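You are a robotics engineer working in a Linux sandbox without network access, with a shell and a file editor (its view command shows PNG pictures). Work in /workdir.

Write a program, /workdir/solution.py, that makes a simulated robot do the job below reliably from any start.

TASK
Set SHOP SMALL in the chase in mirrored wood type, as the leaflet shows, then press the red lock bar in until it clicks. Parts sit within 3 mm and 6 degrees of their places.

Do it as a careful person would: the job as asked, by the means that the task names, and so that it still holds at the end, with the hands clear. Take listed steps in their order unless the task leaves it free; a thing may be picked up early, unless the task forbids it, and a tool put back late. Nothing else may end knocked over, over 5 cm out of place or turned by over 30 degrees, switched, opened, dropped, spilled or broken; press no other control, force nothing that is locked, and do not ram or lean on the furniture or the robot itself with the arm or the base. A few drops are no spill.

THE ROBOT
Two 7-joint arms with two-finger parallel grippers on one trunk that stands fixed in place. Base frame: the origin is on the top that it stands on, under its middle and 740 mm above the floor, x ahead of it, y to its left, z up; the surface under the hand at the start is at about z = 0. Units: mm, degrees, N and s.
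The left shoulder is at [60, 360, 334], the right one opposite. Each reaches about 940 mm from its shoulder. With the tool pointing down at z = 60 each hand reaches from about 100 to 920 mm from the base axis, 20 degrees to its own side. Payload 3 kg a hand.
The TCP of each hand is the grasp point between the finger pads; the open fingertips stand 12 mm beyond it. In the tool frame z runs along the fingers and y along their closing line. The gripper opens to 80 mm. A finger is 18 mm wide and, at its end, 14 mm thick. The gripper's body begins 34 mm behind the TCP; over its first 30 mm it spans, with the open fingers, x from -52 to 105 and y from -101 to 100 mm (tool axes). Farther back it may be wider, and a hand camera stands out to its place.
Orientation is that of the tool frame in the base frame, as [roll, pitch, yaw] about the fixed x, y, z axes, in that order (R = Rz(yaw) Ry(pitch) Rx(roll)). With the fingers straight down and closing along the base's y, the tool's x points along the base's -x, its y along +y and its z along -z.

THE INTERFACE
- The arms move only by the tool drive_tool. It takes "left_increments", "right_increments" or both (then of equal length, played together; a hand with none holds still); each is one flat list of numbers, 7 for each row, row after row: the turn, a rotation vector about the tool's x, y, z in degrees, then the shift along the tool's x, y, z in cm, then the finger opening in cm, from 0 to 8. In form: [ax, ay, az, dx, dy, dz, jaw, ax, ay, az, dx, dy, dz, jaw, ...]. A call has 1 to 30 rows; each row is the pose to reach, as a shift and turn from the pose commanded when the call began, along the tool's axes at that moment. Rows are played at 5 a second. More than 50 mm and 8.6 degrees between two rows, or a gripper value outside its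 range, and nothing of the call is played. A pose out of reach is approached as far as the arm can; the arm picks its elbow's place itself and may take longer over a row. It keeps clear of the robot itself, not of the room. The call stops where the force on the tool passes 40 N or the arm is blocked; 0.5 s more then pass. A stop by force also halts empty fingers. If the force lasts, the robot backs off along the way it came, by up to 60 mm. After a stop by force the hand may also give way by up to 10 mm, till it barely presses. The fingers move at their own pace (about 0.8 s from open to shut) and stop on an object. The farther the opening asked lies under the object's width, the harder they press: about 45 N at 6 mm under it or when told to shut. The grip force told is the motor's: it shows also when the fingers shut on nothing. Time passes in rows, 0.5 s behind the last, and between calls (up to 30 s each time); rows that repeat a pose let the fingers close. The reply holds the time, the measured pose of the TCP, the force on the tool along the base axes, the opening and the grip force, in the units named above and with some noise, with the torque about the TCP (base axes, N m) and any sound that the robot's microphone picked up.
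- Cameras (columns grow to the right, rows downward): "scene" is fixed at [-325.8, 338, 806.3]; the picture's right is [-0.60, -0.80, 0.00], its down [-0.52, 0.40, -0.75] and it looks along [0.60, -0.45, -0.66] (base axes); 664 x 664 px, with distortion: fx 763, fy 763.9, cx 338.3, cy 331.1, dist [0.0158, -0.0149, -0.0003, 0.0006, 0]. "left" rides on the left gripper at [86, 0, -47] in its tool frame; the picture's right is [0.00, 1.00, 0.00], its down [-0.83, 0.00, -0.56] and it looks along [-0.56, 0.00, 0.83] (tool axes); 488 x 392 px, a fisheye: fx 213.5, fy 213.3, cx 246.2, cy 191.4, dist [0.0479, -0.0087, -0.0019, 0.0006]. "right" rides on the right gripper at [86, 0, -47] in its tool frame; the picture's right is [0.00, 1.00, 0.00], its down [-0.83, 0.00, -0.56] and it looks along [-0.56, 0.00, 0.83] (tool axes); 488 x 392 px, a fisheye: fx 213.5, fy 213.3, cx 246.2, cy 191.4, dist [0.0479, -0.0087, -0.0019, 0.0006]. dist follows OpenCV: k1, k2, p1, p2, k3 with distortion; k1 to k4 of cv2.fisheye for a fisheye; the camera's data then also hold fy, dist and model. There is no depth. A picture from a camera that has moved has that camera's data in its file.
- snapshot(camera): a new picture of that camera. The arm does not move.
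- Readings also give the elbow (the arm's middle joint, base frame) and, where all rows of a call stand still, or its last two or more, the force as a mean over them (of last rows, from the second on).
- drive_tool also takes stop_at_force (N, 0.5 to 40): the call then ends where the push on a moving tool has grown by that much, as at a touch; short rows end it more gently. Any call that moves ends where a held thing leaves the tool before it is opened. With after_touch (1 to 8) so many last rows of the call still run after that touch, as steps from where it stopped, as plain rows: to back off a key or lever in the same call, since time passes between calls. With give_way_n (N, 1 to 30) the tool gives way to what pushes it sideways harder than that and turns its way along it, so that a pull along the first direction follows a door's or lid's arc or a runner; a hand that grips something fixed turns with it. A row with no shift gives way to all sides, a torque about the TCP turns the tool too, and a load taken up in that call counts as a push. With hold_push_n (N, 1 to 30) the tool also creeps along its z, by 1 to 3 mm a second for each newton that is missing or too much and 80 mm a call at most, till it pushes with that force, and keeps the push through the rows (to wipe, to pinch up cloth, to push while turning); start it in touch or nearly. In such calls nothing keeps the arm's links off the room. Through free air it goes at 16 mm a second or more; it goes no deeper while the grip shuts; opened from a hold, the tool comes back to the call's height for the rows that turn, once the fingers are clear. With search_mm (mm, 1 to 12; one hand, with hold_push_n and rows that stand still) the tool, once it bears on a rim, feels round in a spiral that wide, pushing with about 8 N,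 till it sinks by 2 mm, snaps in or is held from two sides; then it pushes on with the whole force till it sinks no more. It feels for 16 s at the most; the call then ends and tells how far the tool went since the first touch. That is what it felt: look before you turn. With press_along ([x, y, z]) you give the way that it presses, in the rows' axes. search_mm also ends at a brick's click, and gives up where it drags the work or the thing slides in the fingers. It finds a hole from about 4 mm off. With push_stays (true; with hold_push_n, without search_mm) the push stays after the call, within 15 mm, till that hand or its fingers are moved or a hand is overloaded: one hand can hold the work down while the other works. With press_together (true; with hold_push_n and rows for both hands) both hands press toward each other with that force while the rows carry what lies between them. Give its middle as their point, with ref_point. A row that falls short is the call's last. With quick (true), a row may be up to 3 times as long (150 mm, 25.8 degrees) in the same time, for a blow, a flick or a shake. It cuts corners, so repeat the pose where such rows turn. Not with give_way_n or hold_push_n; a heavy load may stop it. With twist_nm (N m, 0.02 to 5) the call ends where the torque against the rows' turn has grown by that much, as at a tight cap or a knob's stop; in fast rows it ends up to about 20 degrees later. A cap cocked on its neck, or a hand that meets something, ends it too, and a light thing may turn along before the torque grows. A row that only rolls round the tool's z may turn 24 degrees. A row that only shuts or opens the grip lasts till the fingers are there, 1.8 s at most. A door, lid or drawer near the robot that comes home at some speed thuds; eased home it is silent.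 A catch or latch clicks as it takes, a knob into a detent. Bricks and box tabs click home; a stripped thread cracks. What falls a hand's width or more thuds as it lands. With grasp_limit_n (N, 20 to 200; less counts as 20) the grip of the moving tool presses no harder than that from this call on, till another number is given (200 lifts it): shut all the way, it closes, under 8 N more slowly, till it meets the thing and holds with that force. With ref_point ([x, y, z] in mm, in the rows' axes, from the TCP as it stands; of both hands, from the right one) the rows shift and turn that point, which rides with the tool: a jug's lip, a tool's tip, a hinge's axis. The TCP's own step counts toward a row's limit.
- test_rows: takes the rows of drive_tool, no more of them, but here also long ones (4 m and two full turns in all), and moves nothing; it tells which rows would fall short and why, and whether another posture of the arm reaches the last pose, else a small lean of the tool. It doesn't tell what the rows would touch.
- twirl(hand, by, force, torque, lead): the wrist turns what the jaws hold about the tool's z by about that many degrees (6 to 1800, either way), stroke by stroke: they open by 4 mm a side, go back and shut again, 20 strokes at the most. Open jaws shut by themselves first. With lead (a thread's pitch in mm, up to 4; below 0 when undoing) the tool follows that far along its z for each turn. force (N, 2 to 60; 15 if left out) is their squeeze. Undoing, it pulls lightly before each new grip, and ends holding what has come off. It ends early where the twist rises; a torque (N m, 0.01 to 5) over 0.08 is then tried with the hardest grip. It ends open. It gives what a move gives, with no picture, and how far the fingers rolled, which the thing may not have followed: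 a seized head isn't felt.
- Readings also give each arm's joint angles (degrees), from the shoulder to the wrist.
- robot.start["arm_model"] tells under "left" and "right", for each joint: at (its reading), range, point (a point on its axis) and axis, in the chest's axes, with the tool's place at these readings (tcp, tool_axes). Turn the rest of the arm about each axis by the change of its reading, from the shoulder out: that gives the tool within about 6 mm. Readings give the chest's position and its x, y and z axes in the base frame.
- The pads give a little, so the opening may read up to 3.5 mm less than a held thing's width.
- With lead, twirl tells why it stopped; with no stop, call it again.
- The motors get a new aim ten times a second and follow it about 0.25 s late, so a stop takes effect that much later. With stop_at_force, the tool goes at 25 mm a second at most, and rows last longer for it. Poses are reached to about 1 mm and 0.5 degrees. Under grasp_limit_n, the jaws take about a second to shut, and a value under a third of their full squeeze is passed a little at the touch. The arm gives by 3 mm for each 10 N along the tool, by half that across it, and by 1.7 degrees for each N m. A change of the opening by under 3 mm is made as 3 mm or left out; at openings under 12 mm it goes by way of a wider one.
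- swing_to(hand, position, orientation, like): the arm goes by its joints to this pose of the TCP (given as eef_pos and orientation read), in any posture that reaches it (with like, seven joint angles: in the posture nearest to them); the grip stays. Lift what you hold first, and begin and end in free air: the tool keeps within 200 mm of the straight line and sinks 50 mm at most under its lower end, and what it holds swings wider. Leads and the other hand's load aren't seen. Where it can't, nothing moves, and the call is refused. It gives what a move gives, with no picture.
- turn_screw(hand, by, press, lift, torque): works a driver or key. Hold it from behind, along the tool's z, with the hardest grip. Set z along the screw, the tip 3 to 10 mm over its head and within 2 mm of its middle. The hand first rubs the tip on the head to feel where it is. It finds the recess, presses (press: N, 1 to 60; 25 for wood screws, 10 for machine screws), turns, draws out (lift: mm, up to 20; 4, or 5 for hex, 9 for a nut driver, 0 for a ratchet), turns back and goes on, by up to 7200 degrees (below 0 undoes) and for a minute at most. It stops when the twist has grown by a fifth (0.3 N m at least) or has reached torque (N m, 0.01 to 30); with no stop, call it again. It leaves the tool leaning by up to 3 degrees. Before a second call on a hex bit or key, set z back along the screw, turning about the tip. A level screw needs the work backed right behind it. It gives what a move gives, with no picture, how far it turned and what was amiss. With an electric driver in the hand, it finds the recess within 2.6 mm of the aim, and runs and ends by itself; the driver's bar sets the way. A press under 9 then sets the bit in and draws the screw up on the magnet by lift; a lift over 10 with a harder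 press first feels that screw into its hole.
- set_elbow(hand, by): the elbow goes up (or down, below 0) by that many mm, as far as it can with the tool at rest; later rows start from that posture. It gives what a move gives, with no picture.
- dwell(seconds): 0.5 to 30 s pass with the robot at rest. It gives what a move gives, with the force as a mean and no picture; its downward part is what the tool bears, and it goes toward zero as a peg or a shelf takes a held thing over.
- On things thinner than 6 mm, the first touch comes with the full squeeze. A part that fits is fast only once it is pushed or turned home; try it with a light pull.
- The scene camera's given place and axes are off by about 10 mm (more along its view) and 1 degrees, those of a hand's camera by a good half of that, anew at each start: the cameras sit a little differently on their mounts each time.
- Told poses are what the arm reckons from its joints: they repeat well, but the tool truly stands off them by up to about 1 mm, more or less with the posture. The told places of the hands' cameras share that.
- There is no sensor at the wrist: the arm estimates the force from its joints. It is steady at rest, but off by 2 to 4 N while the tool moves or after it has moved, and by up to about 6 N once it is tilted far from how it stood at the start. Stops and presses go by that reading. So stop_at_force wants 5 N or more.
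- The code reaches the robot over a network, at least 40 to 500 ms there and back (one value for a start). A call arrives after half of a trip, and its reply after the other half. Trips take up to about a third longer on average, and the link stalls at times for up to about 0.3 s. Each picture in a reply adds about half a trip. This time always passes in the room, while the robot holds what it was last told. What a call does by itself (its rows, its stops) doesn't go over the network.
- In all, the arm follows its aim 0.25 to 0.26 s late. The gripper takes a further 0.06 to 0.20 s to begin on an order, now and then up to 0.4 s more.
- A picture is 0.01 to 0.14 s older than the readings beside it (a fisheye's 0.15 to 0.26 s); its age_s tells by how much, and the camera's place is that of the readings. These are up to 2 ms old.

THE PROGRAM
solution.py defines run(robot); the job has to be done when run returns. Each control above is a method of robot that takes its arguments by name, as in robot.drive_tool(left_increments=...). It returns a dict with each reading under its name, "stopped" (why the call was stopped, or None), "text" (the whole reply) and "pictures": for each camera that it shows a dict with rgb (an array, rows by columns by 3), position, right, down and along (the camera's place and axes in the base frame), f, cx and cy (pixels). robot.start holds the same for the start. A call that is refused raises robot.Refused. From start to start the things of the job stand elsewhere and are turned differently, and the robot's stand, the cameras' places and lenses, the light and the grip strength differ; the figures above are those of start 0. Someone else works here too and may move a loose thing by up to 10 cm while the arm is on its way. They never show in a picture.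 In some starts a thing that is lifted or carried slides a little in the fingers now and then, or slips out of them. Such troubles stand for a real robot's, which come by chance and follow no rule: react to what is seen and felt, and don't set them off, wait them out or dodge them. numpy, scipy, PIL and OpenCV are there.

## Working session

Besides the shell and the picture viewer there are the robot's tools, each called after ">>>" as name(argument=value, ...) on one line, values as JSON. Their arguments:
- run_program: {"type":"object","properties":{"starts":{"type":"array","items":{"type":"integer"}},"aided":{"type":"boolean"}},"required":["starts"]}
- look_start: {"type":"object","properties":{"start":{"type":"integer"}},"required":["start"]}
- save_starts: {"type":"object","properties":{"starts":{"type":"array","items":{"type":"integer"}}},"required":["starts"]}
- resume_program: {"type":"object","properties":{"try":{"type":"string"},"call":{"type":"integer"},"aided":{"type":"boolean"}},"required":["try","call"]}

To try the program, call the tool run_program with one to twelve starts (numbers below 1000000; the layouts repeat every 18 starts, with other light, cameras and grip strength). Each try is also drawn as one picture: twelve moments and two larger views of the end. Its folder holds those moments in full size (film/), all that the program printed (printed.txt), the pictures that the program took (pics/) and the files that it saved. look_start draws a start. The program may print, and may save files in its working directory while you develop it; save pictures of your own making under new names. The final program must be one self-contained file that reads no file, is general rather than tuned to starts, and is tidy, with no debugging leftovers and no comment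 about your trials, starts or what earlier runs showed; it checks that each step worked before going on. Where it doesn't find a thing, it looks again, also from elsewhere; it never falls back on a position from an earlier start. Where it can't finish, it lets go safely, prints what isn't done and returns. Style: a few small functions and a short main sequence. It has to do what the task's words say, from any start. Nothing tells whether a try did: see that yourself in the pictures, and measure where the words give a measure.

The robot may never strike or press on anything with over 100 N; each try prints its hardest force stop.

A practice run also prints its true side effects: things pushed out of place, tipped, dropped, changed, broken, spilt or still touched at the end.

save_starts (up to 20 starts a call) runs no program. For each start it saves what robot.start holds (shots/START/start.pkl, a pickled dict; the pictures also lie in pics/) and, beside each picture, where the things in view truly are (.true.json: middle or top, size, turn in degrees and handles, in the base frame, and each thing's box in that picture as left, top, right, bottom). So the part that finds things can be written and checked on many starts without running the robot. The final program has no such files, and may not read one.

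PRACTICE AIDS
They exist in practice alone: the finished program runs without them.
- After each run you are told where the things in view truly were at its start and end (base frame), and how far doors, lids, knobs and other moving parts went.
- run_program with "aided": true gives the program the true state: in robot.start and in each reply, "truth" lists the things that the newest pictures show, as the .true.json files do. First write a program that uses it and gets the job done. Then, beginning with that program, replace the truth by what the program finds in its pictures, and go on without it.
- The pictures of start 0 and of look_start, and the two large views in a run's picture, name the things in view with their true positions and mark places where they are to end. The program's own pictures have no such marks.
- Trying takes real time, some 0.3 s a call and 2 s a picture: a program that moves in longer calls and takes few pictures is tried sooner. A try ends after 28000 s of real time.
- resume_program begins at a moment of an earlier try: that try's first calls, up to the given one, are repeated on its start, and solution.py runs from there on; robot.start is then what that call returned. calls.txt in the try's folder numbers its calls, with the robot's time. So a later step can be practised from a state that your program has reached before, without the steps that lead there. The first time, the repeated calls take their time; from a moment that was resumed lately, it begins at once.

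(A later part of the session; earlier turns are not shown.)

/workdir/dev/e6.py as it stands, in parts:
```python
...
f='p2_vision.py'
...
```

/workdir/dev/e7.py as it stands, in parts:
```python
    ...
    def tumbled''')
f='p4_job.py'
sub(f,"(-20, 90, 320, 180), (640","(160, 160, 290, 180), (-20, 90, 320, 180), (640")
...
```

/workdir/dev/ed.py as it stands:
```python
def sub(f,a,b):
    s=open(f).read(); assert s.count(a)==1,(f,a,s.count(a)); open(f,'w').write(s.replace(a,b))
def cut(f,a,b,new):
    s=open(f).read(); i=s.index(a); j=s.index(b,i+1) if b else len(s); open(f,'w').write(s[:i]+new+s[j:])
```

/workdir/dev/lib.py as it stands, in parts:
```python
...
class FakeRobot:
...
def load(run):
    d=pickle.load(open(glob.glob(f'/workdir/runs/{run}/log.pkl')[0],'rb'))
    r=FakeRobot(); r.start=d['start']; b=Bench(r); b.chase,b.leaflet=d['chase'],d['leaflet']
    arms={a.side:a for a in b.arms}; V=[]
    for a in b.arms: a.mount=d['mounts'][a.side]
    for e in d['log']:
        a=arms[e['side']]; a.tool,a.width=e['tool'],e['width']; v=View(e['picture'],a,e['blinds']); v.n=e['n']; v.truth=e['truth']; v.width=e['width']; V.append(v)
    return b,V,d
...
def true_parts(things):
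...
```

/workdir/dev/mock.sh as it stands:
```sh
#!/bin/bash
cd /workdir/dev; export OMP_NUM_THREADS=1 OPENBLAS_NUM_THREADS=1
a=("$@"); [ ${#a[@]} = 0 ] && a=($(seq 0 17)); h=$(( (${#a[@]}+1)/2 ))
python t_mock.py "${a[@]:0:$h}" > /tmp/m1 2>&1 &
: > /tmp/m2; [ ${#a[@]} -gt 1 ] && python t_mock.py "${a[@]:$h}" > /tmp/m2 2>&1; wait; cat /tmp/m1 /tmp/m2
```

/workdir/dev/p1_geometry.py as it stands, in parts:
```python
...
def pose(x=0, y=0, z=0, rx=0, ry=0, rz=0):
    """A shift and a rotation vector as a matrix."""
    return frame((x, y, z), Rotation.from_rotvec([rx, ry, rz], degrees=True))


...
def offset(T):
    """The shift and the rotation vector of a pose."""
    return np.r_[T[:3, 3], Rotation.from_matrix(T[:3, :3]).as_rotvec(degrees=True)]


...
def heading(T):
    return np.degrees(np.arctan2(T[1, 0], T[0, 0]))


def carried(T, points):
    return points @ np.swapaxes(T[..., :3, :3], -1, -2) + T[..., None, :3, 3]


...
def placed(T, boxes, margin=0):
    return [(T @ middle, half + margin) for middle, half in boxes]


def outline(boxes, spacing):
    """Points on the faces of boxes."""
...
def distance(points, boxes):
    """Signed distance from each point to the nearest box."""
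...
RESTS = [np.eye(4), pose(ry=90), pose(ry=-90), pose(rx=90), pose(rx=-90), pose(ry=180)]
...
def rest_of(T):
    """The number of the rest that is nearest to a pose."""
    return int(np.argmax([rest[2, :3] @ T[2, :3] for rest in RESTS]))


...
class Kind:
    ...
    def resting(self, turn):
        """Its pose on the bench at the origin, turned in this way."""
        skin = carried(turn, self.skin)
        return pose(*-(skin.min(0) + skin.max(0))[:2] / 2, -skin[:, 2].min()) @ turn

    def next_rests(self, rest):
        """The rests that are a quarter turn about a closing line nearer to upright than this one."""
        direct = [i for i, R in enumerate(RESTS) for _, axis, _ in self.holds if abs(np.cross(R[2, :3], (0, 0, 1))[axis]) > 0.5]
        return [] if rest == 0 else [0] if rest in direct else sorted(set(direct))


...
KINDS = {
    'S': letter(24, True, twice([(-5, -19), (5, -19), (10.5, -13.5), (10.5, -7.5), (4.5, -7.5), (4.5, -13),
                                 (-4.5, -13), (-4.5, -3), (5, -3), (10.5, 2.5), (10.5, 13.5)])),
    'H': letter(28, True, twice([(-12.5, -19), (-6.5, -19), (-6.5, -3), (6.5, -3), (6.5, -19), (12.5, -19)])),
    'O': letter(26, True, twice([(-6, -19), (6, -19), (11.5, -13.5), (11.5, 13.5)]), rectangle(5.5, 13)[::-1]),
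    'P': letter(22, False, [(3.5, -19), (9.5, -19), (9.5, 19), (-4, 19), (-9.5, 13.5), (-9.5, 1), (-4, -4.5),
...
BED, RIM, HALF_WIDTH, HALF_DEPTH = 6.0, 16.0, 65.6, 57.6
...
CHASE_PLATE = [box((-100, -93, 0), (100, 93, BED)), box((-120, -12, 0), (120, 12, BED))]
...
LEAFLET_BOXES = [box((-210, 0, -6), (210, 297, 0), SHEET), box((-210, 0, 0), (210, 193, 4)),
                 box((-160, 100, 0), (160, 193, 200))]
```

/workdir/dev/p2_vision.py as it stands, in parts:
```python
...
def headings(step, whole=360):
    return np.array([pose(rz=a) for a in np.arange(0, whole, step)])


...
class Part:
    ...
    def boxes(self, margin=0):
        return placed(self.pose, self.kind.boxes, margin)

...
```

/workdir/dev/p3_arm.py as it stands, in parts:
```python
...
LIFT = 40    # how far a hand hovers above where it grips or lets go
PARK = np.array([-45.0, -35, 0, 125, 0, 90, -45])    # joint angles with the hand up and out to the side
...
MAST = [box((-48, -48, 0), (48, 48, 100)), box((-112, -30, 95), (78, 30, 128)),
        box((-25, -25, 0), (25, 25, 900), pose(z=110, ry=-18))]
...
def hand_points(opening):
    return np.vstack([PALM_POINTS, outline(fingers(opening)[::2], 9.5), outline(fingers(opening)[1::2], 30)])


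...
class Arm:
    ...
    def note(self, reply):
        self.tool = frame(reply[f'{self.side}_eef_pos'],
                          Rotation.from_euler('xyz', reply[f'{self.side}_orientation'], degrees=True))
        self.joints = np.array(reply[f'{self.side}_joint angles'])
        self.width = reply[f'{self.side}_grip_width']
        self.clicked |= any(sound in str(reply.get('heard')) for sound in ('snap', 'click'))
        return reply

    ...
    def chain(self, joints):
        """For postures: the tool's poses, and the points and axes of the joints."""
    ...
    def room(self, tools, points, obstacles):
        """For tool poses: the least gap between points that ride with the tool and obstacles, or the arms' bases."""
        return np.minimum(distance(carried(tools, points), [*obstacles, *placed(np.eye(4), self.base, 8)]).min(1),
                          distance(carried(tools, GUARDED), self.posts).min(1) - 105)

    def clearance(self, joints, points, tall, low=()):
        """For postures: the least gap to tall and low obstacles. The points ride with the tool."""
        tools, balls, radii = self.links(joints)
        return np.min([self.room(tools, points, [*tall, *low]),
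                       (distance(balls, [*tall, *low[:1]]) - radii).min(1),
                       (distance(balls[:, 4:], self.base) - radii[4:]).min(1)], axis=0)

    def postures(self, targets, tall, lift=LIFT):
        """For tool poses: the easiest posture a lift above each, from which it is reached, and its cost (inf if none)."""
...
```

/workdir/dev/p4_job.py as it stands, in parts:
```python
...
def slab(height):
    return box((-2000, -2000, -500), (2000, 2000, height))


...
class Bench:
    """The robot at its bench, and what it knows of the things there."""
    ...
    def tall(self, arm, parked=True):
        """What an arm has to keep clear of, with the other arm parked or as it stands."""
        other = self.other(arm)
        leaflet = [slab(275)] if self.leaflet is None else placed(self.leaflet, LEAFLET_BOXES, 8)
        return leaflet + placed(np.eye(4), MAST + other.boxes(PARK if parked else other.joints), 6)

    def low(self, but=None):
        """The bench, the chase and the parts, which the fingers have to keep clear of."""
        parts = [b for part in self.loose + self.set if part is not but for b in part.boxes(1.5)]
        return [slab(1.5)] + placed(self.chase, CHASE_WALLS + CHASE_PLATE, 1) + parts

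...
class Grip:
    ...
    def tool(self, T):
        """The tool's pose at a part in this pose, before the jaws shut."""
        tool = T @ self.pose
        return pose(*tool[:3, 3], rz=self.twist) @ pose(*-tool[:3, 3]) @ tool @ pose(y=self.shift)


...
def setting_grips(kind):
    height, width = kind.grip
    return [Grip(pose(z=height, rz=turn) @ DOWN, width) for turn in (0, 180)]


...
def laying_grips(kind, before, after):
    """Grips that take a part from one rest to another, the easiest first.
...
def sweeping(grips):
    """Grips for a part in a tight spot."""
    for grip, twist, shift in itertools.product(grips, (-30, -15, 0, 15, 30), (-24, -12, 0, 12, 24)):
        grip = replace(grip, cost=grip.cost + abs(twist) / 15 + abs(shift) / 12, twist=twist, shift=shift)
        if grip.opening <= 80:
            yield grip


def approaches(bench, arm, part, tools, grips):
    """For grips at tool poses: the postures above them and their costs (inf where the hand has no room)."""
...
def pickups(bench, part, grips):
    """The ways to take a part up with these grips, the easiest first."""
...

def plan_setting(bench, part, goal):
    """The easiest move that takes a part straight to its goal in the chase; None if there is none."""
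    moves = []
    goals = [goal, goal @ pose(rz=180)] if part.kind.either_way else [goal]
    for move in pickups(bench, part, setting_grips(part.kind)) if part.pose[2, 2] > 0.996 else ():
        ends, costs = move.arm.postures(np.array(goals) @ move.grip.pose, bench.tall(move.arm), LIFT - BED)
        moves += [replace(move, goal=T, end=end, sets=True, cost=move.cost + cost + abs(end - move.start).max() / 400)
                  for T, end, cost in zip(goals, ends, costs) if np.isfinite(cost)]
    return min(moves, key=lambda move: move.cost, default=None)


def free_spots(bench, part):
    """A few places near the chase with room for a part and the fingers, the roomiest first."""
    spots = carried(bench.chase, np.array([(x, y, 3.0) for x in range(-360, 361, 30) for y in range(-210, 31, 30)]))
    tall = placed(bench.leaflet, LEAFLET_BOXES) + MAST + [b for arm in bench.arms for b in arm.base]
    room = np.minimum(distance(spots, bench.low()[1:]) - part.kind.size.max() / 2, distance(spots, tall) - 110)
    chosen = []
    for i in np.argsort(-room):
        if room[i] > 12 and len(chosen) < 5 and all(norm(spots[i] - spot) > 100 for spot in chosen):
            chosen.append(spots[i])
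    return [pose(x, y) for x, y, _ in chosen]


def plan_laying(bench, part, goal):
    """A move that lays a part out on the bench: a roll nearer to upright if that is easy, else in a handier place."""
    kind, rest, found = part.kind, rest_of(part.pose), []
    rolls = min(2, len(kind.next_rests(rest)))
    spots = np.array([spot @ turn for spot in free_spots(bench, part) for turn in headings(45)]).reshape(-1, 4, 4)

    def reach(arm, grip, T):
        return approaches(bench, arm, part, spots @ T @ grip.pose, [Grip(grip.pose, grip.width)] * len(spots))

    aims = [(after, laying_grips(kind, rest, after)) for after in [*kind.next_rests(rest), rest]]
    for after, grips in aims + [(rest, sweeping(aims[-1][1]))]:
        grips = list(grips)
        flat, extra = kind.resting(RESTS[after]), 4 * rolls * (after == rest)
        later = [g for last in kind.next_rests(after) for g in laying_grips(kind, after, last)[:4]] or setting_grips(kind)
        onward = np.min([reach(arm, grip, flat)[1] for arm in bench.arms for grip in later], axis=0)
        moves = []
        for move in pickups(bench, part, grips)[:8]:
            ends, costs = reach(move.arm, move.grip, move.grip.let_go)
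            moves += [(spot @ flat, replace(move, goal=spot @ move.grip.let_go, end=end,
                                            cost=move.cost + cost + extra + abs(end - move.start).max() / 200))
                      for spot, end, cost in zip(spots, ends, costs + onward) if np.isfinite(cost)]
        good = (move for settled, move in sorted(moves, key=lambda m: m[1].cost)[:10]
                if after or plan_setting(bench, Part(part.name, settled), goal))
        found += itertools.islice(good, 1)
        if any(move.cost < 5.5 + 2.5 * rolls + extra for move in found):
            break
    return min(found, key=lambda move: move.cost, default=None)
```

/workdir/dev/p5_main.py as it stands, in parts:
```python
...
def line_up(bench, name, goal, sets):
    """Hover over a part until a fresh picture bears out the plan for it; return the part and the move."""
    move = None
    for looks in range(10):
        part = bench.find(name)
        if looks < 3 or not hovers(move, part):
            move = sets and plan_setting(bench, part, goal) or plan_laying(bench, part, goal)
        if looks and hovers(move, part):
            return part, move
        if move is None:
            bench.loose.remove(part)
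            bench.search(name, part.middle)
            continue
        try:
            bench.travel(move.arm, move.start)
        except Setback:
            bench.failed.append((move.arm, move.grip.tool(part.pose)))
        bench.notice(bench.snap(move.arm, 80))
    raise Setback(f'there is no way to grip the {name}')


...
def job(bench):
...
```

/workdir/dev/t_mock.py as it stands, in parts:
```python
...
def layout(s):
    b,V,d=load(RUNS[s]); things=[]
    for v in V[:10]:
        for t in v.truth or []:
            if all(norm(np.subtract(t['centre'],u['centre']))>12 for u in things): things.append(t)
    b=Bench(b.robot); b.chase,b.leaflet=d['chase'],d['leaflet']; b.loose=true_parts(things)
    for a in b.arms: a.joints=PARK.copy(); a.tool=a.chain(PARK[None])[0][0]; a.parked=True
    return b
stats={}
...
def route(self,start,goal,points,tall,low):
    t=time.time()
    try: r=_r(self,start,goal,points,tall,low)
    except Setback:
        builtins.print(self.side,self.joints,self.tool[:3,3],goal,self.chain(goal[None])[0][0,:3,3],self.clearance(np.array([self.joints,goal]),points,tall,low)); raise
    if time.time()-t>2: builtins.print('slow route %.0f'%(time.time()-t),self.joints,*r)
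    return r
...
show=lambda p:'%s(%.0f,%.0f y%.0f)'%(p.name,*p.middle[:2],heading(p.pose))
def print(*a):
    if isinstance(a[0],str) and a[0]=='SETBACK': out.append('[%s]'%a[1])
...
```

```bash
cd /workdir/dev; cat t_mock.py | head -70; cat > t_a.py <<'E'
exec(open('lib.py').read())
b,V,d=load('029_start11')
r=[c for c in d['calls'] if c[0]==565][0][3]
for a in b.arms: a.note(r)
b.arms[1].parked=True
print([a.joints for a in b.arms])
P=true_parts(V[85].truth); print([show(p) for p in P])
L=Part('L',pose(20.1,190.6,0,rz=-129.9)); b.loose=[L,Part('bar',pose(305,-471,rz=-126)@KINDS['bar'].resting(pose(rx=90)))]
goal=b.chase@pose(-50,-30,6)
for k in range(5):
    t=time.time(); m=plan_setting(b,L,goal) or plan_laying(b,L,goal)
    if m is None: print('none'); break
    a=m.arm; tool=m.grip.tool(L.pose)
    print(a.side,m.sets,'%.1f'%m.cost,m.start,offset(tool),m.grip.width,m.grip.twist,m.grip.shift,'%.1f'%(time.time()-t))
    pts=hand_points(80); tall=b.tall(a,parked=False); low=[slab(32)]
    print('  clearance at goal',a.clearance(m.start[None],pts,tall,low),a.clearance(m.start[None],hand_points(m.grip.opening),tall,low),'start',a.clearance(a.joints[None],pts,tall,low))
    try: print('  ',len(a.route(a.joints,m.start,pts,tall,low)))
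    except Setback as e: print('  ',e)
    b.failed+=[(a,tool)]*2
E
python t_a.py
```

```text
exec(open('/workdir/dev/lib.py').read())
exec(open('/workdir/dev/p5_main.py').read())
import traceback,builtins
RUNS={0:'017_start0',**{s:f'019_start{s}' for s in (1,3,4,5,6)},**{s:f'020_start{s}' for s in (2,7,8,9,10,11,12,13,14,15,16,17)}}
def layout(s):
    b,V,d=load(RUNS[s]); things=[]
    for v in V[:10]:
        for t in v.truth or []:
            if all(norm(np.subtract(t['centre'],u['centre']))>12 for u in things): things.append(t)
    b=Bench(b.robot); b.chase,b.leaflet=d['chase'],d['leaflet']; b.loose=true_parts(things)
    for a in b.arms: a.joints=PARK.copy(); a.tool=a.chain(PARK[None])[0][0]; a.parked=True
    return b
stats={}
def drive(self,poses=(),jaw=None,step=25,rest=0,**o):
    self.jaw=self.jaw if jaw is None else jaw; self.width=self.jaw if self.jaw else getattr(self,'held',0)
    for T in poses:
        j,ok=self.solve(T[None],self.joints[None],40); self.joints=j[0]; self.tool=T
        if not ok[0]: out.append('!unreached')
    return {'stopped':None,self.side+'_contact_force':[0,0,0]}
def swing(self,j,stride): stats['deg']+=abs(j-self.joints).max(); stats['n']+=1; self.joints=j.copy(); self.tool=self.chain(j[None])[0][0]; self.parked=False
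Arm.drive,Arm.swing=drive,swing
_r=Arm.route
def route(self,start,goal,points,tall,low):
    t=time.time()
    try: r=_r(self,start,goal,points,tall,low)
    except Setback:
        builtins.print(self.side,self.joints,self.tool[:3,3],goal,self.chain(goal[None])[0][0,:3,3],self.clearance(np.array([self.joints,goal]),points,tall,low)); raise
    if time.time()-t>2: builtins.print('slow route %.0f'%(time.time()-t),self.joints,*r)
    return r
Arm.route=route
Bench.snap=lambda self,arm,jaw=None:(arm.drive(jaw=jaw),None)[1]
Bench.notice=lambda self,v:None
Bench.survey=lambda self:None
in_hand=lambda part,view,held:held
locate_chase=lambda b,v,bl=():b.chase
astray=lambda *a:False
TRUTH=[]
def search(self,name,place):
    p=TRUTH.pop() if TRUTH else None
    if p: self.loose.append(p); p.doubt=0
    return p,[]
Bench.search=search
_lay=lay
def lay(b,p,m,h):
    q=Part(p.name,Part(p.name,m.goal).flat)
    if q.tumbled: TRUTH.append(q)
    _lay(b,p,m,h)
_press=press_bar
def press_bar(b):
    b.arms[0].clicked=True; return _press(b)
_take=take
def take(b,p,m):
    m.arm.held=m.grip.width; out.append('%s%s%s%.0f'%(p.name[:2],m.arm.side[0],'' if m.sets else '*%d>%d:'%(rest_of(p.pose),rest_of(m.goal)),m.cost)+('(%d,%d)'%(m.grip.twist,m.grip.shift))*bool(m.grip.twist or m.grip.shift)); _take(b,p,m)
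show=lambda p:'%s(%.0f,%.0f y%.0f)'%(p.name,*p.middle[:2],heading(p.pose))
def print(*a):
    if isinstance(a[0],str) and a[0]=='SETBACK': out.append('[%s]'%a[1])
if __name__=='__main__':
  for s in map(int,sys.argv[1:]) if sys.argv[1:] else range(18):
    out=[]; stats.update(deg=0,n=0); b=layout(s); b.robot.n=0; t=time.time(); n=len(b.loose)
    try: job(b)
    except Setback as e: out.append('FAILED '+str(e)+' '+' '.join(show(p)[:18] for p in b.loose if p.name in str(e).split()))
    builtins.print(s,n,' '.join(out),'| %d swings %.0f deg %.0fs'%(stats['n'],stats['deg'],time.time()-t),flush=True)
[array([ 69.5,  25.7,   2.8, 126.6,   0.5,  30.2,  26.6]), array([-45.4, -35. ,   0.3, 125. ,   0.1,  90. , -45. ])]
['S(282.0,-218.0,17.5 y-45.0 r0 s1.00)', 'H(314.0,-149.0,17.5 y135.0 r0 s1.00)', 'O(295.0,-130.0,17.5 y-45.0 r0 s1.00)', 'P(278.0,-113.0,17.5 y-45.0 r0 s1.00)', 'S(333.0,-168.0,17.5 y-45.0 r0 s1.00)', 'M(262.0,-197.0,17.5 y-45.0 r0 s1.00)', 'A(239.0,-173.0,17.5 y-45.0 r0 s1.00)', 'L(220.0,-155.0,17.5 y-45.0 r0 s1.00)', 'L(20.0,191.0,11.5 y-130.0 r0 s1.00)', 'block(260.0,-95.0,15.0 y-45.0 r0 s1.00)', 'strip(276.0,-148.0,15.0 y135.0 r0 s1.00)', 'bar(305.0,-471.0,10.0 y-126.0 r0 s1.00)']
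none
```

```bash
cd /workdir/dev; cat > t_a.py <<'E'
exec(open('lib.py').read())
b,V,d=load('029_start11')
r=[c for c in d['calls'] if c[0]==565][0][3]
for a in b.arms: a.note(r)
b.arms[1].parked=True
print(b.arms[0].low,b.arms[0].high)
for x in (20.1,21.9):
  L=Part('L',pose(x,190.6,0,rz=-129.9)); b.loose=[L,Part('bar',pose(305,-471,rz=-126)@KINDS['bar'].resting(pose(rx=90)))]
  goal=b.chase@pose(-50,-30,6)
  for name,G in (('set',setting_grips(L.kind)),('lay',laying_grips(L.kind,0,0)),('sweep',list(sweeping(laying_grips(L.kind,0,0))))):
    t=time.time(); M=pickups(b,L,G); print(x,name,len(G),len(M),'%.1f'%(time.time()-t))
    for m in M[:6]:
        a=m.arm; tool=m.grip.tool(L.pose); pts=hand_points(80); tall=b.tall(a,parked=False); low=[slab(32)]
        try: n=len(a.route(a.joints,m.start,pts,tall,low))
        except Setback as e: n=None
        print('   ',a.side,'%.1f'%m.cost,m.start,'z',tool[:3,2].round(2),m.grip.width,m.grip.twist,m.grip.shift,'clr',a.clearance(m.start[None],pts,tall,low),'route',n)
  print(plan_laying(b,L,goal))
E
python t_a.py
```

```text
[-160.  -95. -160.   10. -160.  -29. -205.] [160.  95. 160. 170. 160. 175. 115.]
20.1 set 2 0 0.0
20.1 lay 488 11 0.6
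    right 3.9 [ 77.   30.4  16.1 122.8  -5.6  33.6  46.1] z [-0.1 -0.1 -1. ] 42 0 0 clr [-36.9] route None
    right 4.2 [ 76.9  30.   16.2 122.9  -5.5  33.9  46. ] z [-0.1 -0.1 -1. ] 42 0 0 clr [-36.1] route None
    right 4.6 [ 76.8  29.6  16.3 122.9  -5.4  34.3  46. ] z [-0.1 -0.1 -1. ] 42 0 0 clr [-35.3] route None
    right 5.1 [ 76.7  29.2  16.4 122.9  -5.2  34.7  45.8] z [-0.1 -0.1 -1. ] 42 0 0 clr [-34.] route None
    right 5.5 [ 92.6  27.5   1.1 122.9   8.   35.4  36.7] z [-0.1 -0.1 -1. ] 42 0 0 clr [-15.8] route None
    left 6.0 [107.8   3.    3.3 169.9 -16.5  44.3  -3. ] z [ 0.4  0.5 -0.8] 42 0 0 clr [1.7] route None
20.1 sweep 5936 105 4.7
    right 3.7 [ 77.2  30.3  16.3 121.9  -8.2  35.8  33.6] z [-0.1 -0.1 -1. ] 42 15 0 clr [-35.2] route None
    right 3.9 [ 77.1  30.   16.3 121.9  -8.   36.1  33.5] z [-0.1 -0.1 -1. ] 42 15 0 clr [-34.3] route None
    right 3.9 [ 77.   30.4  16.1 122.8  -5.6  33.6  46.1] z [-0.1 -0.1 -1. ] 42 0 0 clr [-36.9] route None
    right 4.0 [ 77.2  30.7  16.2 121.9  -8.3  35.5  33.7] z [-0.1 -0.1 -1. ] 42 15 0 clr [-35.9] route None
    right 4.0 [ 78.2  29.7  14.1 124.3 -15.2  27.6  39. ] z [ 0.  0. -1.] 42 15 0 clr [-36.4] route None
    right 4.1 [ 75.8  29.1  16.3 124.6  -5.5  33.2  45.1] z [-0.1 -0.1 -1. ] 42 0 -12 clr [-39.3] route None
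None
21.9 set 2 0 0.0
21.9 lay 488 7 0.6
    right 4.1 [ 76.8  30.4  16.1 122.8  -5.7  33.6  46. ] z [-0.1 -0.1 -1. ] 42 0 0 clr [-37.9] route None
    left 6.1 [107.2   3.    3.5 170.  -16.9  44.3  -3.1] z [ 0.4  0.5 -0.8] 42 0 0 clr [1.6] route None
    left 6.4 [107.6   2.5   3.3 169.8 -16.4  44.9  -3.3] z [ 0.4  0.5 -0.8] 42 0 0 clr [0.3] route None
    left 7.8 [   6.    38.3   84.2  170.   -62.2   63.8 -153.6] z [ 0.3  0.4 -0.9] 42 0 0 clr [10.5] route None
    left 7.9 [   5.4   37.5   85.7  170.   -60.6   63.6 -154.4] z [ 0.3  0.4 -0.9] 42 0 0 clr [10.9] route None
    left 8.3 [   1.7   52.5   83.4  170.   -69.9   76.8 -149.2] z [ 0.3  0.4 -0.9] 42 0 0 clr [13.9] route None
21.9 sweep 5936 110 5.1
    right 3.8 [ 77.   30.3  16.3 121.9  -8.2  35.8  33.4] z [-0.1 -0.1 -1. ] 42 15 0 clr [-36.1] route None
    right 4.0 [ 76.9  30.   16.3 122.   -8.1  36.1  33.3] z [-0.1 -0.1 -1. ] 42 15 0 clr [-35.2] route None
    right 4.0 [ 78.   29.7  14.2 124.3 -15.2  27.5  38.9] z [ 0.  0. -1.] 42 15 0 clr [-37.4] route None
    right 4.1 [ 76.8  30.4  16.1 122.8  -5.7  33.6  46. ] z [-0.1 -0.1 -1. ] 42 0 0 clr [-37.9] route None
    right 4.1 [ 77.   30.7  16.2 121.9  -8.4  35.5  33.6] z [-0.1 -0.1 -1. ] 42 15 0 clr [-36.9] route None
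    right 4.1 [ 78.   30.2  14.2 124.2 -15.6  27.3  39.1] z [ 0.  0. -1.] 42 15 0 clr [-38.6] route None
None
```

```bash
cd /workdir/dev; cat > t_a.py <<'E'
exec(open('lib.py').read())
b,V,d=load('029_start11')
r=[c for c in d['calls'] if c[0]==565][0][3]
for a in b.arms: a.note(r)
b.arms[1].parked=True
L=Part('L',pose(20.1,190.6,0,rz=-129.9)); b.loose=[L,Part('bar',pose(305,-471,rz=-126)@KINDS['bar'].resting(pose(rx=90)))]
goal=b.chase@pose(-53.4,-33.6,6); kind=L.kind
F=free_spots(b,L); print([f[:2,3] for f in F])
spots=np.array([spot @ turn for spot in F for turn in headings(45)])
def reach(arm, grip, T): return approaches(b, arm, L, spots @ T @ grip.pose, [Grip(grip.pose, grip.width)] * len(spots))
for a in b.arms:
    for g in setting_grips(kind):
        print(a.side,'onward',reach(a,g,np.eye(4))[1], 'goal',a.postures((goal@g.pose)[None],b.tall(a),LIFT-BED)[1])
for m in pickups(b,L,laying_grips(kind,0,0))[:8]:
    print(m.arm.side,reach(m.arm,m.grip,m.grip.let_go)[1])
E
python t_a.py
```

```text
[array([ 500.5, -433. ]), array([ 416.1, -347.7]), array([ 415.3, -517.4]), array([ 309.9, -368.4]), array([184.4, -28.4])]
left onward [inf inf inf inf inf inf inf inf 0.9 1.2 2.1 0.9 0.9 0.9 0.9 0.9 inf inf inf inf inf inf inf inf inf inf inf inf inf inf inf inf inf 1.2 inf 0.1 0.2 0.9 inf 0.7] goal [0.]
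left onward [inf inf inf inf inf inf inf inf 0.9 0.9 0.9 0.9 0.9 1.2 2.1 0.9 inf inf inf inf inf inf inf inf inf inf inf inf inf inf inf inf 0.2 0.9 inf 0.7 inf 1.2 inf 0.1] goal [0.]
right onward [0.  0.  0.  0.  0.1 0.7 0.  0.  0.4 0.4 0.4 0.4 0.4 1.7 0.4 0.4 0.2 0.2 0.1 0.1 0.4 0.4 0.1 0.1 inf inf 7.2 4.1 inf 3.2 inf 4.1 inf 1.2 inf 0.5 0.5 1.2 inf 1.3] goal [inf]
right onward [0.1 0.7 0.  0.  0.  0.  0.  0.  0.4 1.7 0.4 0.4 0.4 0.4 0.4 0.4 0.4 0.4 0.1 0.1 0.2 0.2 0.1 0.1 inf 3.2 inf 4.1 inf inf 7.2 4.1 0.5 1.2 inf 1.3 inf 1.2 inf 0.5] goal [inf]
right [1.  1.1 1.  0.9 0.9 0.9 1.  1.  1.5 1.7 1.4 1.2 1.1 1.2 1.4 1.6 1.4 1.2 1.  0.9 1.  1.  1.2 1.1 3.7 3.6 3.7 5.1 inf inf inf 3.5 inf 2.7 inf 2.1 inf inf inf 1.3]
right [0.3 0.5 0.3 0.3 0.2 0.3 0.3 0.3 0.9 1.1 0.7 0.5 0.4 0.5 0.7 1.  0.8 0.6 0.4 0.3 0.3 0.4 0.6 0.5 3.1 3.  3.  4.5 inf inf inf 3.  inf 2.1 inf 1.5 inf 2.  inf 0.7]
right [0.2 0.3 0.2 0.1 0.1 0.1 0.2 0.2 0.8 0.9 0.6 0.4 0.3 0.4 0.6 0.9 0.7 0.4 0.3 0.2 0.2 0.3 0.4 0.4 2.9 3.1 2.8 5.1 inf inf inf 3.1 1.4 2.2 inf 1.3 inf 1.2 inf 0.6]
right [0.1 0.3 0.1 0.1 0.1 0.1 0.1 0.1 0.8 0.9 0.6 0.3 0.3 0.3 0.6 0.8 0.6 0.4 0.2 0.1 0.1 0.2 0.4 0.4 3.  3.  2.8 5.4 inf inf inf 3.2 0.8 2.3 inf 1.3 inf 1.  inf 0.5]
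right [0.1 0.3 0.1 0.1 0.1 0.1 0.1 0.1 0.8 0.9 0.6 0.3 0.3 0.3 0.5 0.8 1.8 0.4 0.2 0.1 0.1 0.2 0.4 0.4 3.1 3.  2.8 5.7 8.3 inf inf 3.3 0.7 2.4 inf 1.3 inf 1.1 inf 0.5]
left [inf inf inf inf inf inf inf inf inf 2.7 2.8 2.4 2.5 inf inf inf inf inf inf inf inf inf inf inf inf 2.6 2.6 inf inf inf inf inf inf 3.4 inf inf inf inf inf inf]
left [inf inf inf inf inf inf inf inf inf 2.  2.1 1.8 1.9 inf inf inf inf inf inf inf inf inf inf inf inf 1.9 1.9 inf inf inf inf inf inf 2.7 inf inf inf inf inf inf]
left [inf inf inf inf inf inf inf inf inf 1.8 1.6 1.5 1.7 inf inf inf inf inf inf inf inf inf inf inf inf 1.7 inf inf inf inf inf inf inf 3.2 inf inf inf inf inf inf]
```

```bash
cd /workdir/dev; cat > /tmp/e.py <<'E'
exec(open('ed.py').read())
cut('p4_job.py',"def plan_setting(","def free_spots",'''def endings(bench, arm, kind, grip, goal):
    """For the poses that a part may have at its goal: the cost of getting there with a grip, the pose and the posture."""
    goals = np.array([goal, goal @ pose(rz=180)] if kind.either_way else [goal])
    ends, costs = arm.postures(goals @ grip.pose, bench.tall(arm), LIFT - BED)
    return zip(costs, goals, ends)


def plan_setting(bench, part, goal):
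    """The easiest move that takes an upright part straight to its goal in the chase; None if there is none."""
    moves = [replace(move, goal=T, end=end, sets=True, cost=move.cost + cost + abs(end - move.start).max() / 400)
             for move in pickups(bench, part, setting_grips(part.kind))
             for cost, T, end in endings(bench, move.arm, part.kind, move.grip, goal)
             if np.isfinite(cost) and part.pose[2, 2] > 0.996]
    return min(moves, key=lambda move: move.cost, default=None)


''')
cut('p4_job.py',"def plan_laying(",None,'''def plan_laying(bench, part, goal):
    """A move that lays a part out on the bench: a roll nearer to upright if that is easy, else in a handier place."""
    kind, rest, moves = part.kind, rest_of(part.pose), []
    rolls = min(2, len(kind.next_rests(rest)))
    spots = np.array([spot @ turn for spot in free_spots(bench, part) for turn in headings(45)]).reshape(-1, 4, 4)

    def reach(arm, grip, T):
        return approaches(bench, arm, part, spots @ T @ grip.pose, [Grip(grip.pose, grip.width)] * len(spots))

    @cache
    def onward(after):
        """For each spot: the cost of the move that has to follow."""
        flat = kind.resting(RESTS[after])
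        return np.min([reach(arm, grip, flat)[1] + (0 if after else min(e[0] for e in endings(bench, arm, kind, grip, goal)))
                       for arm in bench.arms for grip in
                       [g for last in kind.next_rests(after) for g in laying_grips(kind, after, last)[:4]] or setting_grips(kind)], 0)

    aims = [(after, laying_grips(kind, rest, after)) for after in [*kind.next_rests(rest), rest]]
    for after, grips in aims + [(rest, sweeping(aims[-1][1]))]:
        extra = 4 * rolls * (after == rest)
        for move in pickups(bench, part, list(grips))[:8]:
            ends, costs = reach(move.arm, move.grip, move.grip.let_go)
            moves += [replace(move, goal=spot @ move.grip.let_go, end=end,
                              cost=move.cost + cost + extra + abs(end - move.start).max() / 200)
                      for spot, end, cost in zip(spots, ends, costs + onward(after)) if np.isfinite(cost)]
        if any(move.cost < 5.5 + 2.5 * rolls + extra for move in moves):
            break
    return min(moves, key=lambda move: move.cost, default=None)


''')
E
python /tmp/e.py; cat > t_a.py <<'E'
__name__='x'; exec(open('/workdir/dev/t_mock.py').read()); print=builtins.print
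for s in range(18):
    b=layout(s); L=b.loose
    def gap(p,boxes): return distance(carried(p.pose,outline(p.kind.boxes,4)),boxes).min()
    g=[min(gap(p,q.boxes()) for q in L if q is not p) for p in L]
    pl=[gap(p,placed(b.chase,CHASE_PLATE)) for p in L]
    lf=[gap(p,placed(b.leaflet,LEAFLET_BOXES)) for p in L]
    base=[gap(p,b.arms[0].base+b.arms[1].base+MAST) for p in L]
    let=np.array([p.middle for p in L if p.kind.colour=='black']); oth=np.array([p.middle for p in L if p.kind.colour!='black'])
    c=b.chase[:3,3]
    print(s,len(L),'chase',c[:2].round(),'%.0f'%heading(b.chase),'leaf',(inv(b.chase)@b.leaflet)[:2,3].round(),'%.0f'%heading(inv(b.chase)@b.leaflet),'gap %.0f plate %.0f leaf %.0f base %.0f'%(min(g),min(pl),min(lf),min(base)),'letters',*[f(carried(inv(b.chase),let)[:,:2],axis=0).round() for f in (np.min,np.max)],'oth',*[f(carried(inv(b.chase),oth)[:,:2],axis=0).round() for f in (np.min,np.max)])
E
python t_a.py
```

```text
0 12 chase [ 381. -150.] -90 leaf [-12. 132.] 9 gap 23 plate 29 leaf 45 base 59 letters [-377. -245.] [ 69. 185.] oth [ 149. -124.] [303. 197.]
1 12 chase [379. -99.] -90 leaf [ 21. 161.] 3 gap 32 plate 10 leaf 35 base 66 letters [-341. -149.] [-99. 217.] oth [  55. -198.] [377. -94.]
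2 12 chase [ 380. -100.] -90 leaf [-49. 178.] -0 gap 33 plate 18 leaf 30 base 4 letters [-424. -219.] [-111.  129.] oth [  67. -195.] [201.  99.]
3 12 chase [380.  -1.] -90 leaf [  8. 142.] 1 gap 28 plate 22 leaf 50 base 57 letters [-413. -182.] [ 70. 133.] oth [ 191. -212.] [305. 100.]
4 12 chase [330. -51.] -90 leaf [-43. 173.] -1 gap 39 plate 1 leaf 43 base 23 letters [-413. -243.] [-16. 109.] oth [ 153. -138.] [389. 109.]
5 12 chase [380.  -0.] -90 leaf [-56. 175.] -1 gap 26 plate 1 leaf 53 base 61 letters [-439. -185.] [-14.  86.] oth [166. -48.] [235. 182.]
6 12 chase [330. -50.] -90 leaf [-14. 168.] 1 gap 35 plate 7 leaf 108 base -9 letters [-464. -227.] [16. 46.] oth [ 169. -247.] [292.   3.]
7 12 chase [380.   0.] -90 leaf [-17. 173.] 3 gap 36 plate 0 leaf 45 base 27 letters [-373. -227.] [-11. 205.] oth [  94. -173.] [342.  94.]
8 12 chase [ 330. -100.] -90 leaf [-138.  157.] -0 gap 57 plate 1 leaf 23 base 33 letters [-398. -231.] [-40. 136.] oth [ 125. -133.] [336. 137.]
9 12 chase [331. -50.] -90 leaf [  1. 178.] 1 gap 44 plate 3 leaf 26 base 36 letters [-416. -193.] [-128.  240.] oth [  93. -140.] [186. 101.]
10 12 chase [380.  -1.] -90 leaf [  1. 172.] 0 gap 28 plate -2 leaf 31 base 21 letters [-399. -209.] [113. 127.] oth [ -24. -102.] [274.  28.]
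11 12 chase [ 269. -156.] -45 leaf [ -1. 167.] 0 gap 44 plate 1 leaf 30 base 21 letters [-421. -268.] [-55. 148.] oth [ 107. -196.] [249. 101.]
12 12 chase [379.  -1.] -90 leaf [ -9. 165.] 3 gap 32 plate 17 leaf 31 base 28 letters [-435. -209.] [ 41. 124.] oth [ 208. -160.] [354.  56.]
13 12 chase [ 330. -100.] -90 leaf [ -1. 164.] 1 gap 18 plate -0 leaf 24 base 31 letters [-425. -194.] [ 75. 175.] oth [ 185. -100.] [254.  78.]
14 12 chase [330. -51.] -90 leaf [-23. 172.] -0 gap 35 plate 11 leaf 64 base 34 letters [-407. -228.] [-35.  81.] oth [  36. -232.] [255.  81.]
15 12 chase [ 330. -150.] -90 leaf [ 16. 159.] -1 gap 17 plate 3 leaf 52 base -0 letters [-389. -260.] [165.  66.] oth [ 129. -177.] [333.  46.]
16 12 chase [379. 100.] -90 leaf [ -3. 181.] 1 gap 32 plate 7 leaf 73 base 41 letters [-417. -319.] [217. 111.] oth [ 165. -160.] [309.  53.]
17 12 chase [331. -50.] -90 leaf [-36. 172.] 1 gap 22 plate 14 leaf 26 base 19 letters [-382. -260.] [135. 189.] oth [   8. -217.] [294.  76.]
```

```bash
cd /workdir/dev; cat par.sh; cat > t_rand.py <<'E'
__name__='x'; exec(open('/workdir/dev/t_mock.py').read())
if not os.path.exists('/tmp/layouts.pkl'):
    A=[layout(s) for s in range(18)]
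    pickle.dump([(b.robot.start,b.chase,b.leaflet,[(p.name,p.pose) for p in b.loose]) for b in A],open('/tmp/layouts.pkl','wb'))
LAY=pickle.load(open('/tmp/layouts.pkl','rb'))
def random_layout(seed):
    rng=np.random.default_rng(seed); start,chase,leaflet,parts=LAY[seed%18]
    r=FakeRobot(); r.start=start; r.n=0; b=Bench(r); b.chase,b.leaflet=chase,leaflet
    for a in b.arms: a.joints=PARK.copy(); a.tool=a.chain(PARK[None])[0][0]; a.parked=True
    def gap(p,boxes): return distance(carried(p.pose,outline(p.kind.boxes,5)),boxes).min()
    for name,T in parts:
        pool=[(c,Q) for _,c,_,P in LAY for n,Q in P if (KINDS[n].colour=='black')==(KINDS[name].colour=='black')]
        while True:
            c,Q=pool[rng.integers(len(pool))]; xy=(chase@inv(c)@Q if seed%18==11 else Q)[:2,3]+rng.normal(0,30,2)
            p=Part(name,pose(*xy,rz=rng.uniform(0,360))@KINDS[name].resting(RESTS[rest_of(T)]))
            if gap(p,placed(chase,CHASE_PLATE))>0 and gap(p,placed(leaflet,LEAFLET_BOXES))>23 and gap(p,b.arms[0].base+b.arms[1].base+MAST)>15 and all(gap(p,q.boxes())>17 for q in b.loose) and (inv(leaflet)@p.pose)[1,3]<60: break
        b.loose.append(p)
    return b
if sys.argv[0]=='t_rand.py':
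  for s in map(int,sys.argv[1:]):
    out=[]; stats.update(deg=0,n=0); b=random_layout(s); t=time.time(); where=[show(p) for p in b.loose]
    try: job(b); res='ok'
    except Setback as e: res='FAILED '+str(e)+' '+' '.join(w for w in where if w.split('(')[0] in str(e).split())
    builtins.print(s,res,' '.join(o for o in out if '*' in o or '[' in o or '!' in o),'| %.0fs'%(time.time()-t),flush=True)
E
python t_rand.py 11; ./mock.sh 11 10 15
```

```text
#!/bin/bash
cd /workdir/dev; export OMP_NUM_THREADS=1 OPENBLAS_NUM_THREADS=1
f=$1; shift; a=("$@"); h=$(( (${#a[@]}+1)/2 ))
python $f "${a[@]:0:$h}" > /tmp/m1 2>&1 &
: > /tmp/m2; [ ${#a[@]} -gt 1 ] && python $f "${a[@]:$h}" > /tmp/m2 2>&1; wait; cat /tmp/m1 /tmp/m2
slow route 3 [  60.9   32.     1.6  116.4   -1.6   31.7 -161.5] [  60.9  -65.     0.   165.     0.    80.  -161.5] [132.5 -65.    0.  165.    0.   80.  -26.1] [149.7 -26.5   2.7 151.2 -35.2  72.3 -19.1] [132.5  13.4  -1.3 151.1 -92.   33.7 -26.1]
slow route 2 [129.2  13.6  -1.6 149.4 -85.4  26.2 -35.5] [146.4 -44.4   4.1 153.5 -15.2  78.8 -20.3] [129.2 -65.    0.  165.    0.   80.  -35.5] [ 62.6 -65.    0.  165.    0.   80.   75.4] [62.6 48.5  2.1 89.3 43.6 40.6 75.4]
11 FAILED the A can't be found A(129,-16 y58) Sl*0>0:0 Sl*0>0:3(-15,0) Hl*0>0:6(0,12) Pr*0>0:2 blr*0>0:2 stl*0>0:12 | 84s
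slow route 9 [-45. -35.   0. 125.   0.  90. -45.] [-45. -65.   0. 165.   0.  80. -45.] [135.6 -65.    0.  165.    0.   80.   -9.2] [135.6   3.    2.6 166.7 -27.2  39.   -9.2]
slow route 3 [135.1   3.    3.1 166.7 -27.2  39.   -9.2] [135.1 -65.    0.  165.    0.   80.   -9.2] [ 55.4 -65.    0.  165.    0.   80.   23.5] [ 55.4  13.4   4.  149.7  39.8  40.5  23.5]
slow route 2 [  89.    24.1    2.7  129.     9.9   48.3 -165.3] [  77.6  -37.4   -1.   153.9    0.9   74.7 -176.5] [  89.   -65.     0.   165.     0.    80.  -165.3] [ 52.3 -65.    0.  165.    0.   80.  -34.7] [ 52.3  57.1  12.8  79.4   2.7  25.  -34.7]
11 12 Sl*0>0:-0 Sl-2 Hr*0>0:4 Hl-2 Ol*0>0:1 Ol-2 Pr*0>0:0 Pl-1 bll-1 str*0>0:4 stl-1 Sl*0>0:1 Sl-2 Ml*0>0:4(-15,0) Ml-1 Al*0>0:1 Al-2 Ll*0>0:0 Ll-1 Lr*0>0:3 Ll-2 bar*3>3:6 bar*3>3:5 bar*3>0:4 bal-1 | 92 swings 6095 deg 125s
10 12 Sl-2 Hl-2 Or*0>0:-1 Or-2 Pr-1 blr-2 stl-2 Sr-2 Ml-2 Al-2 Lr*0>0:2 Lr-2 Lr*0>0:8 Ll-2 bal*3>3:5 bal*3>0:3 bar-2 | 54 swings 3421 deg 37s
15 12 Sr*0>0:0 Sr-1 Hr-1 Or-1 Pl-1 blr3 str1 Sr*0>0:6(-15,-12) Sl-1 Ml-2 Al*0>0:2 Al-1 Ll-1 Ll*0>0:0 Ll-1 bar*3>0:5 bal-1 | 61 swings 4126 deg 40s
```

```bash
cd /workdir/dev; timeout 570 ./par.sh t_rand.py $(seq 0 10) $(seq 12 28) | grep -v "^slow\|^left\|^right"; cat /tmp/m1 /tmp/m2 | grep -c "^[0-9]"
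```

```text
0 ok Sl*0>0:2 bll*0>0:3 Lr*0>0:1 bar*3>0:4 | 26s
1 ok bll*0>0:2 Ml*0>0:3 Lr*0>0:-0 bal*3>3:7 bar*3>0:3 | 32s
2 ok Sr*0>0:-0 bal*3>3:4 bar*3>0:3 | 23s
3 ok Hl*0>0:4 Ol*0>0:-1 Pr*0>0:0 Sr*0>0:1 Mr*0>0:1 Ar*0>0:3 Lr*0>0:-0 bal*3>3:4 bal*3>0:3 | 71s
4 ok Hr*0>0:2(-30,0) bll*0>0:-0 Ar*0>0:3(-15,0) Lr*0>0:3 bar*3>0:4 | 59s
5 ok Sr*0>0:2 Or*0>0:-0 stl*0>0:0 Ar*0>0:1 Ll*0>0:-0 Lr*0>0:3(0,12) bar*3>0:4 | 57s
6 ok Sr*0>0:-1 Pr*0>0:-1 stl*0>0:5(-30,0) Sr*0>0:2 bar*3>3:7 bar*3>0:3 | 46s
7 ok Or*0>0:1 bll*0>0:1 Ll*0>0:6 bar*3>3:6 bar*3>0:3 | 41s
8 ok Pl*0>0:1 Ml*0>0:-0 Ll*0>0:-0 bar*3>0:4 | 32s
9 ok Sl*0>0:0 Pr*0>0:1 Sr*0>0:1 Ll*0>0:-1 Lr*0>0:2 bar*3>0:5 | 47s
10 ok Hr*0>0:1 blr*0>0:-1 stl*0>0:5(30,0) bal*3>0:3 | 29s
12 ok Or*0>0:2(-15,0) Lr*0>0:1 bal*3>3:5 bal*3>0:3 | 42s
13 ok Pr*0>0:0 bal*3>3:5 bar*3>0:3 | 29s
14 ok Lr*0>0:1 Lr*0>0:1 bal*3>0:3 | 25s
15 ok bal*3>0:4 | 11s
16 ok Sr*0>0:1 bar*3>0:4 | 18s
17 ok Sr*0>0:1 Hr*0>0:0 Pl*0>0:2 blr*0>0:2 Sr*0>0:3 Mr*0>0:-0 bal*3>0:4 | 49s
18 ok Sr*0>0:1 Lr*0>0:1 bar*3>3:6 bar*3>0:3 | 34s
19 ok Pr*0>0:3 bll*0>0:0 bal*3>0:3 | 21s
20 ok Hl*0>0:2 Ol*0>0:4 Pr*0>0:0 bal*3>3:5 bar*3>0:3 | 71s
21 ok str*0>0:2 Ml*0>0:-0 Lr*0>0:4 bal*3>0:6 | 40s
22 ok Sr*0>0:-0 Ar*0>0:1 Lr*0>0:-0 bar*3>0:4 | 30s
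23 ok Or*0>0:-0 bar*3>3:7 bar*3>0:4 | 22s
24 ok Sr*0>0:0 Hr*0>0:1 Pl*0>0:1 Sr*0>0:4(-15,0) Lr*0>0:5(0,-24) bar*3>0:4 | 62s
25 ok Sr*0>0:-1 stl*0>0:1 Mr*0>0:2 bar*3>0:3 | 30s
26 ok Sl*0>0:1 Ol*0>0:0 Pr*0>0:1 bll*0>0:2 Mr*0>0:2 Ll*0>0:2 Ll*0>0:0 bar*3>3:6 bar*3>0:4 | 58s
27 ok Sr*0>0:-1 bll*0>0:1 Lr*0>0:2(0,12) bal*3>3:7 bal*3>0:3 | 49s
28 FAILED the L can't be found L(496,226 y52) L(84,38 y24) Pr*0>0:0 Sr*0>0:1 Lr*0>0:-0 | 35s
28
```

```bash
cd /workdir/dev; cat > t_a.py <<'E'
exec(open('/workdir/dev/t_rand.py').read())
s=int(sys.argv[1]); out=[]; stats.update(deg=0,n=0); b=random_layout(s)
_pl=plan_laying
def plan_laying(bench,part,goal):
    m=_pl(bench,part,goal)
    if m is None:
        P=builtins.print; P('none for',show(part),'others',[show(p) for p in bench.loose if p is not part and norm(p.middle-part.middle)<130])
        G=laying_grips(part.kind,rest_of(part.pose),rest_of(part.pose))
        for GG in (G,list(sweeping(G))):
          tools=np.array([g.tool(part.pose) for g in GG])
          for a in bench.arms:
            gap=np.array([a.room(T[None],hand_points(g.opening),bench.tall(a)+bench.low(but=part))[0] for T,g in zip(tools,GG)])
            j,c=approaches(bench,a,part,tools,GG)
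            P(a.side,len(GG),'room',(gap>0).sum(),'posture',np.isfinite(c).sum())
        P('pickups',len(pickups(bench,part,G)),'spots',[f[:2,3] for f in free_spots(bench,part)])
        raise SystemExit
    return m
job(b)
E
(python t_a.py 28 > /tmp/c1 2>&1 & python t_a.py 11 > /tmp/c2 2>&1; wait); cat /tmp/c1 /tmp/c2 | grep -v ^slow
```

```text
none for L(84,38 y24) others []
left 488 room 1 posture 0
right 488 room 1 posture 0
left 5936 room 7 posture 0
right 5936 room 7 posture 0
pickups 0 spots [array([381.1, 359.4]), array([ 409.3, -360.6]), array([350.8, 239.5]), array([ 349.6, -240.5]), array([200.5, 119.9])]
none for A(129,-16 y58) others []
left 488 room 29 posture 21
right 488 room 29 posture 21
left 4424 room 345 posture 259
right 4424 room 345 posture 259
pickups 42 spots [array([ 415.9, -517.2]), array([ 395.1, -411. ]), array([ 501. , -432.6]), array([ 309.9, -495.6]), array([ 289.1, -389.4])]
```

```bash
cd /workdir/dev; cat > /tmp/e.py <<'E'
exec(open('ed.py').read())
sub('p4_job.py','''def free_spots(bench, part):
    """A few places near the chase with room for a part and the fingers, the roomiest first."""''','''def free_spots(bench, part, count):
    """Places near the chase with room for a part and the fingers, the roomiest first."""''')
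sub('p4_job.py',"distance(spots, bench.low()[1:]) - part","distance(spots, bench.low(but=part)[1:]) - part")
sub('p4_job.py',"len(chosen) < 5 and all(norm(spots[i] - spot) > 100 for spot in chosen)","len(chosen) < count and all(norm(spots[i] - spot) > 80 for spot in chosen)")
sub('p4_job.py',"def plan_laying(bench, part, goal):","def plan_laying(bench, part, goal, count=6):")
sub('p4_job.py',"free_spots(bench, part) for turn","free_spots(bench, part, count) for turn")
sub('p5_main.py',"or plan_laying(bench, part, goal)\n","or plan_laying(bench, part, goal) or plan_laying(bench, part, goal, 20)\n")
E
python /tmp/e.py; timeout 570 ./par.sh t_rand.py 11 29 47 65 83 30 31 32 33 34 35 36 37 38 39 | grep -v "^slow\|^left\|^right"
```

```text
(no output)
```

```bash
pkill -f t_rand.py; cat /tmp/m1 /tmp/m2 | cut -c1-250 | grep -v "^slow"
```

```text
11 FAILED the bar won't go in bar(544,-313 y-8) Sl*0>0:0 Sl*0>0:3(-15,0) Hl*0>0:6(0,12) Pr*0>0:2 blr*0>0:1 stl*0>0:11 Al*0>0:2 Ll*0>0:2 Ll*0>0:2 bar*3>3:4 bar*3>3:4 bar*3>3:4 bar*3>3:4 bar*3>3:4 bar*3>3:4 bar*3>3:4 bar*3>3:4 bar*3>3:4 bar*3>3:4 bar*3
33 ok Lr*0>0:-0 bar*3>0:4 | 22s
34 ok Hr*0>0:-1 Or*0>0:2 blr*0>0:1 Ml*0>0:1 Lr*0>0:-0 bal*3>0:4 | 52s
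35 ok Or*0>0:3 stl*0>0:3 Sr*0>0:1 bal*3>0:4 | 32s
36 ok Sl*0>0:0 Lr*0>0:1 bal*3>3:5 bal*3>0:4 | 36s
37 ok Sr*0>0:0 Ll*0>0:2 bar*3>0:4 | 23s
38 ok Or*0>0:4(-15,0) blr*0>0:0 str*0>0:6 Ll*0>0:7 bar*3>3:7 bal*3>0:3 | 62s
39 ok Hr*0>0:0 bll*0>0:3 Sr*0>0:2 Ll*0>0:-0 bar*3>0:4 | 37s
```

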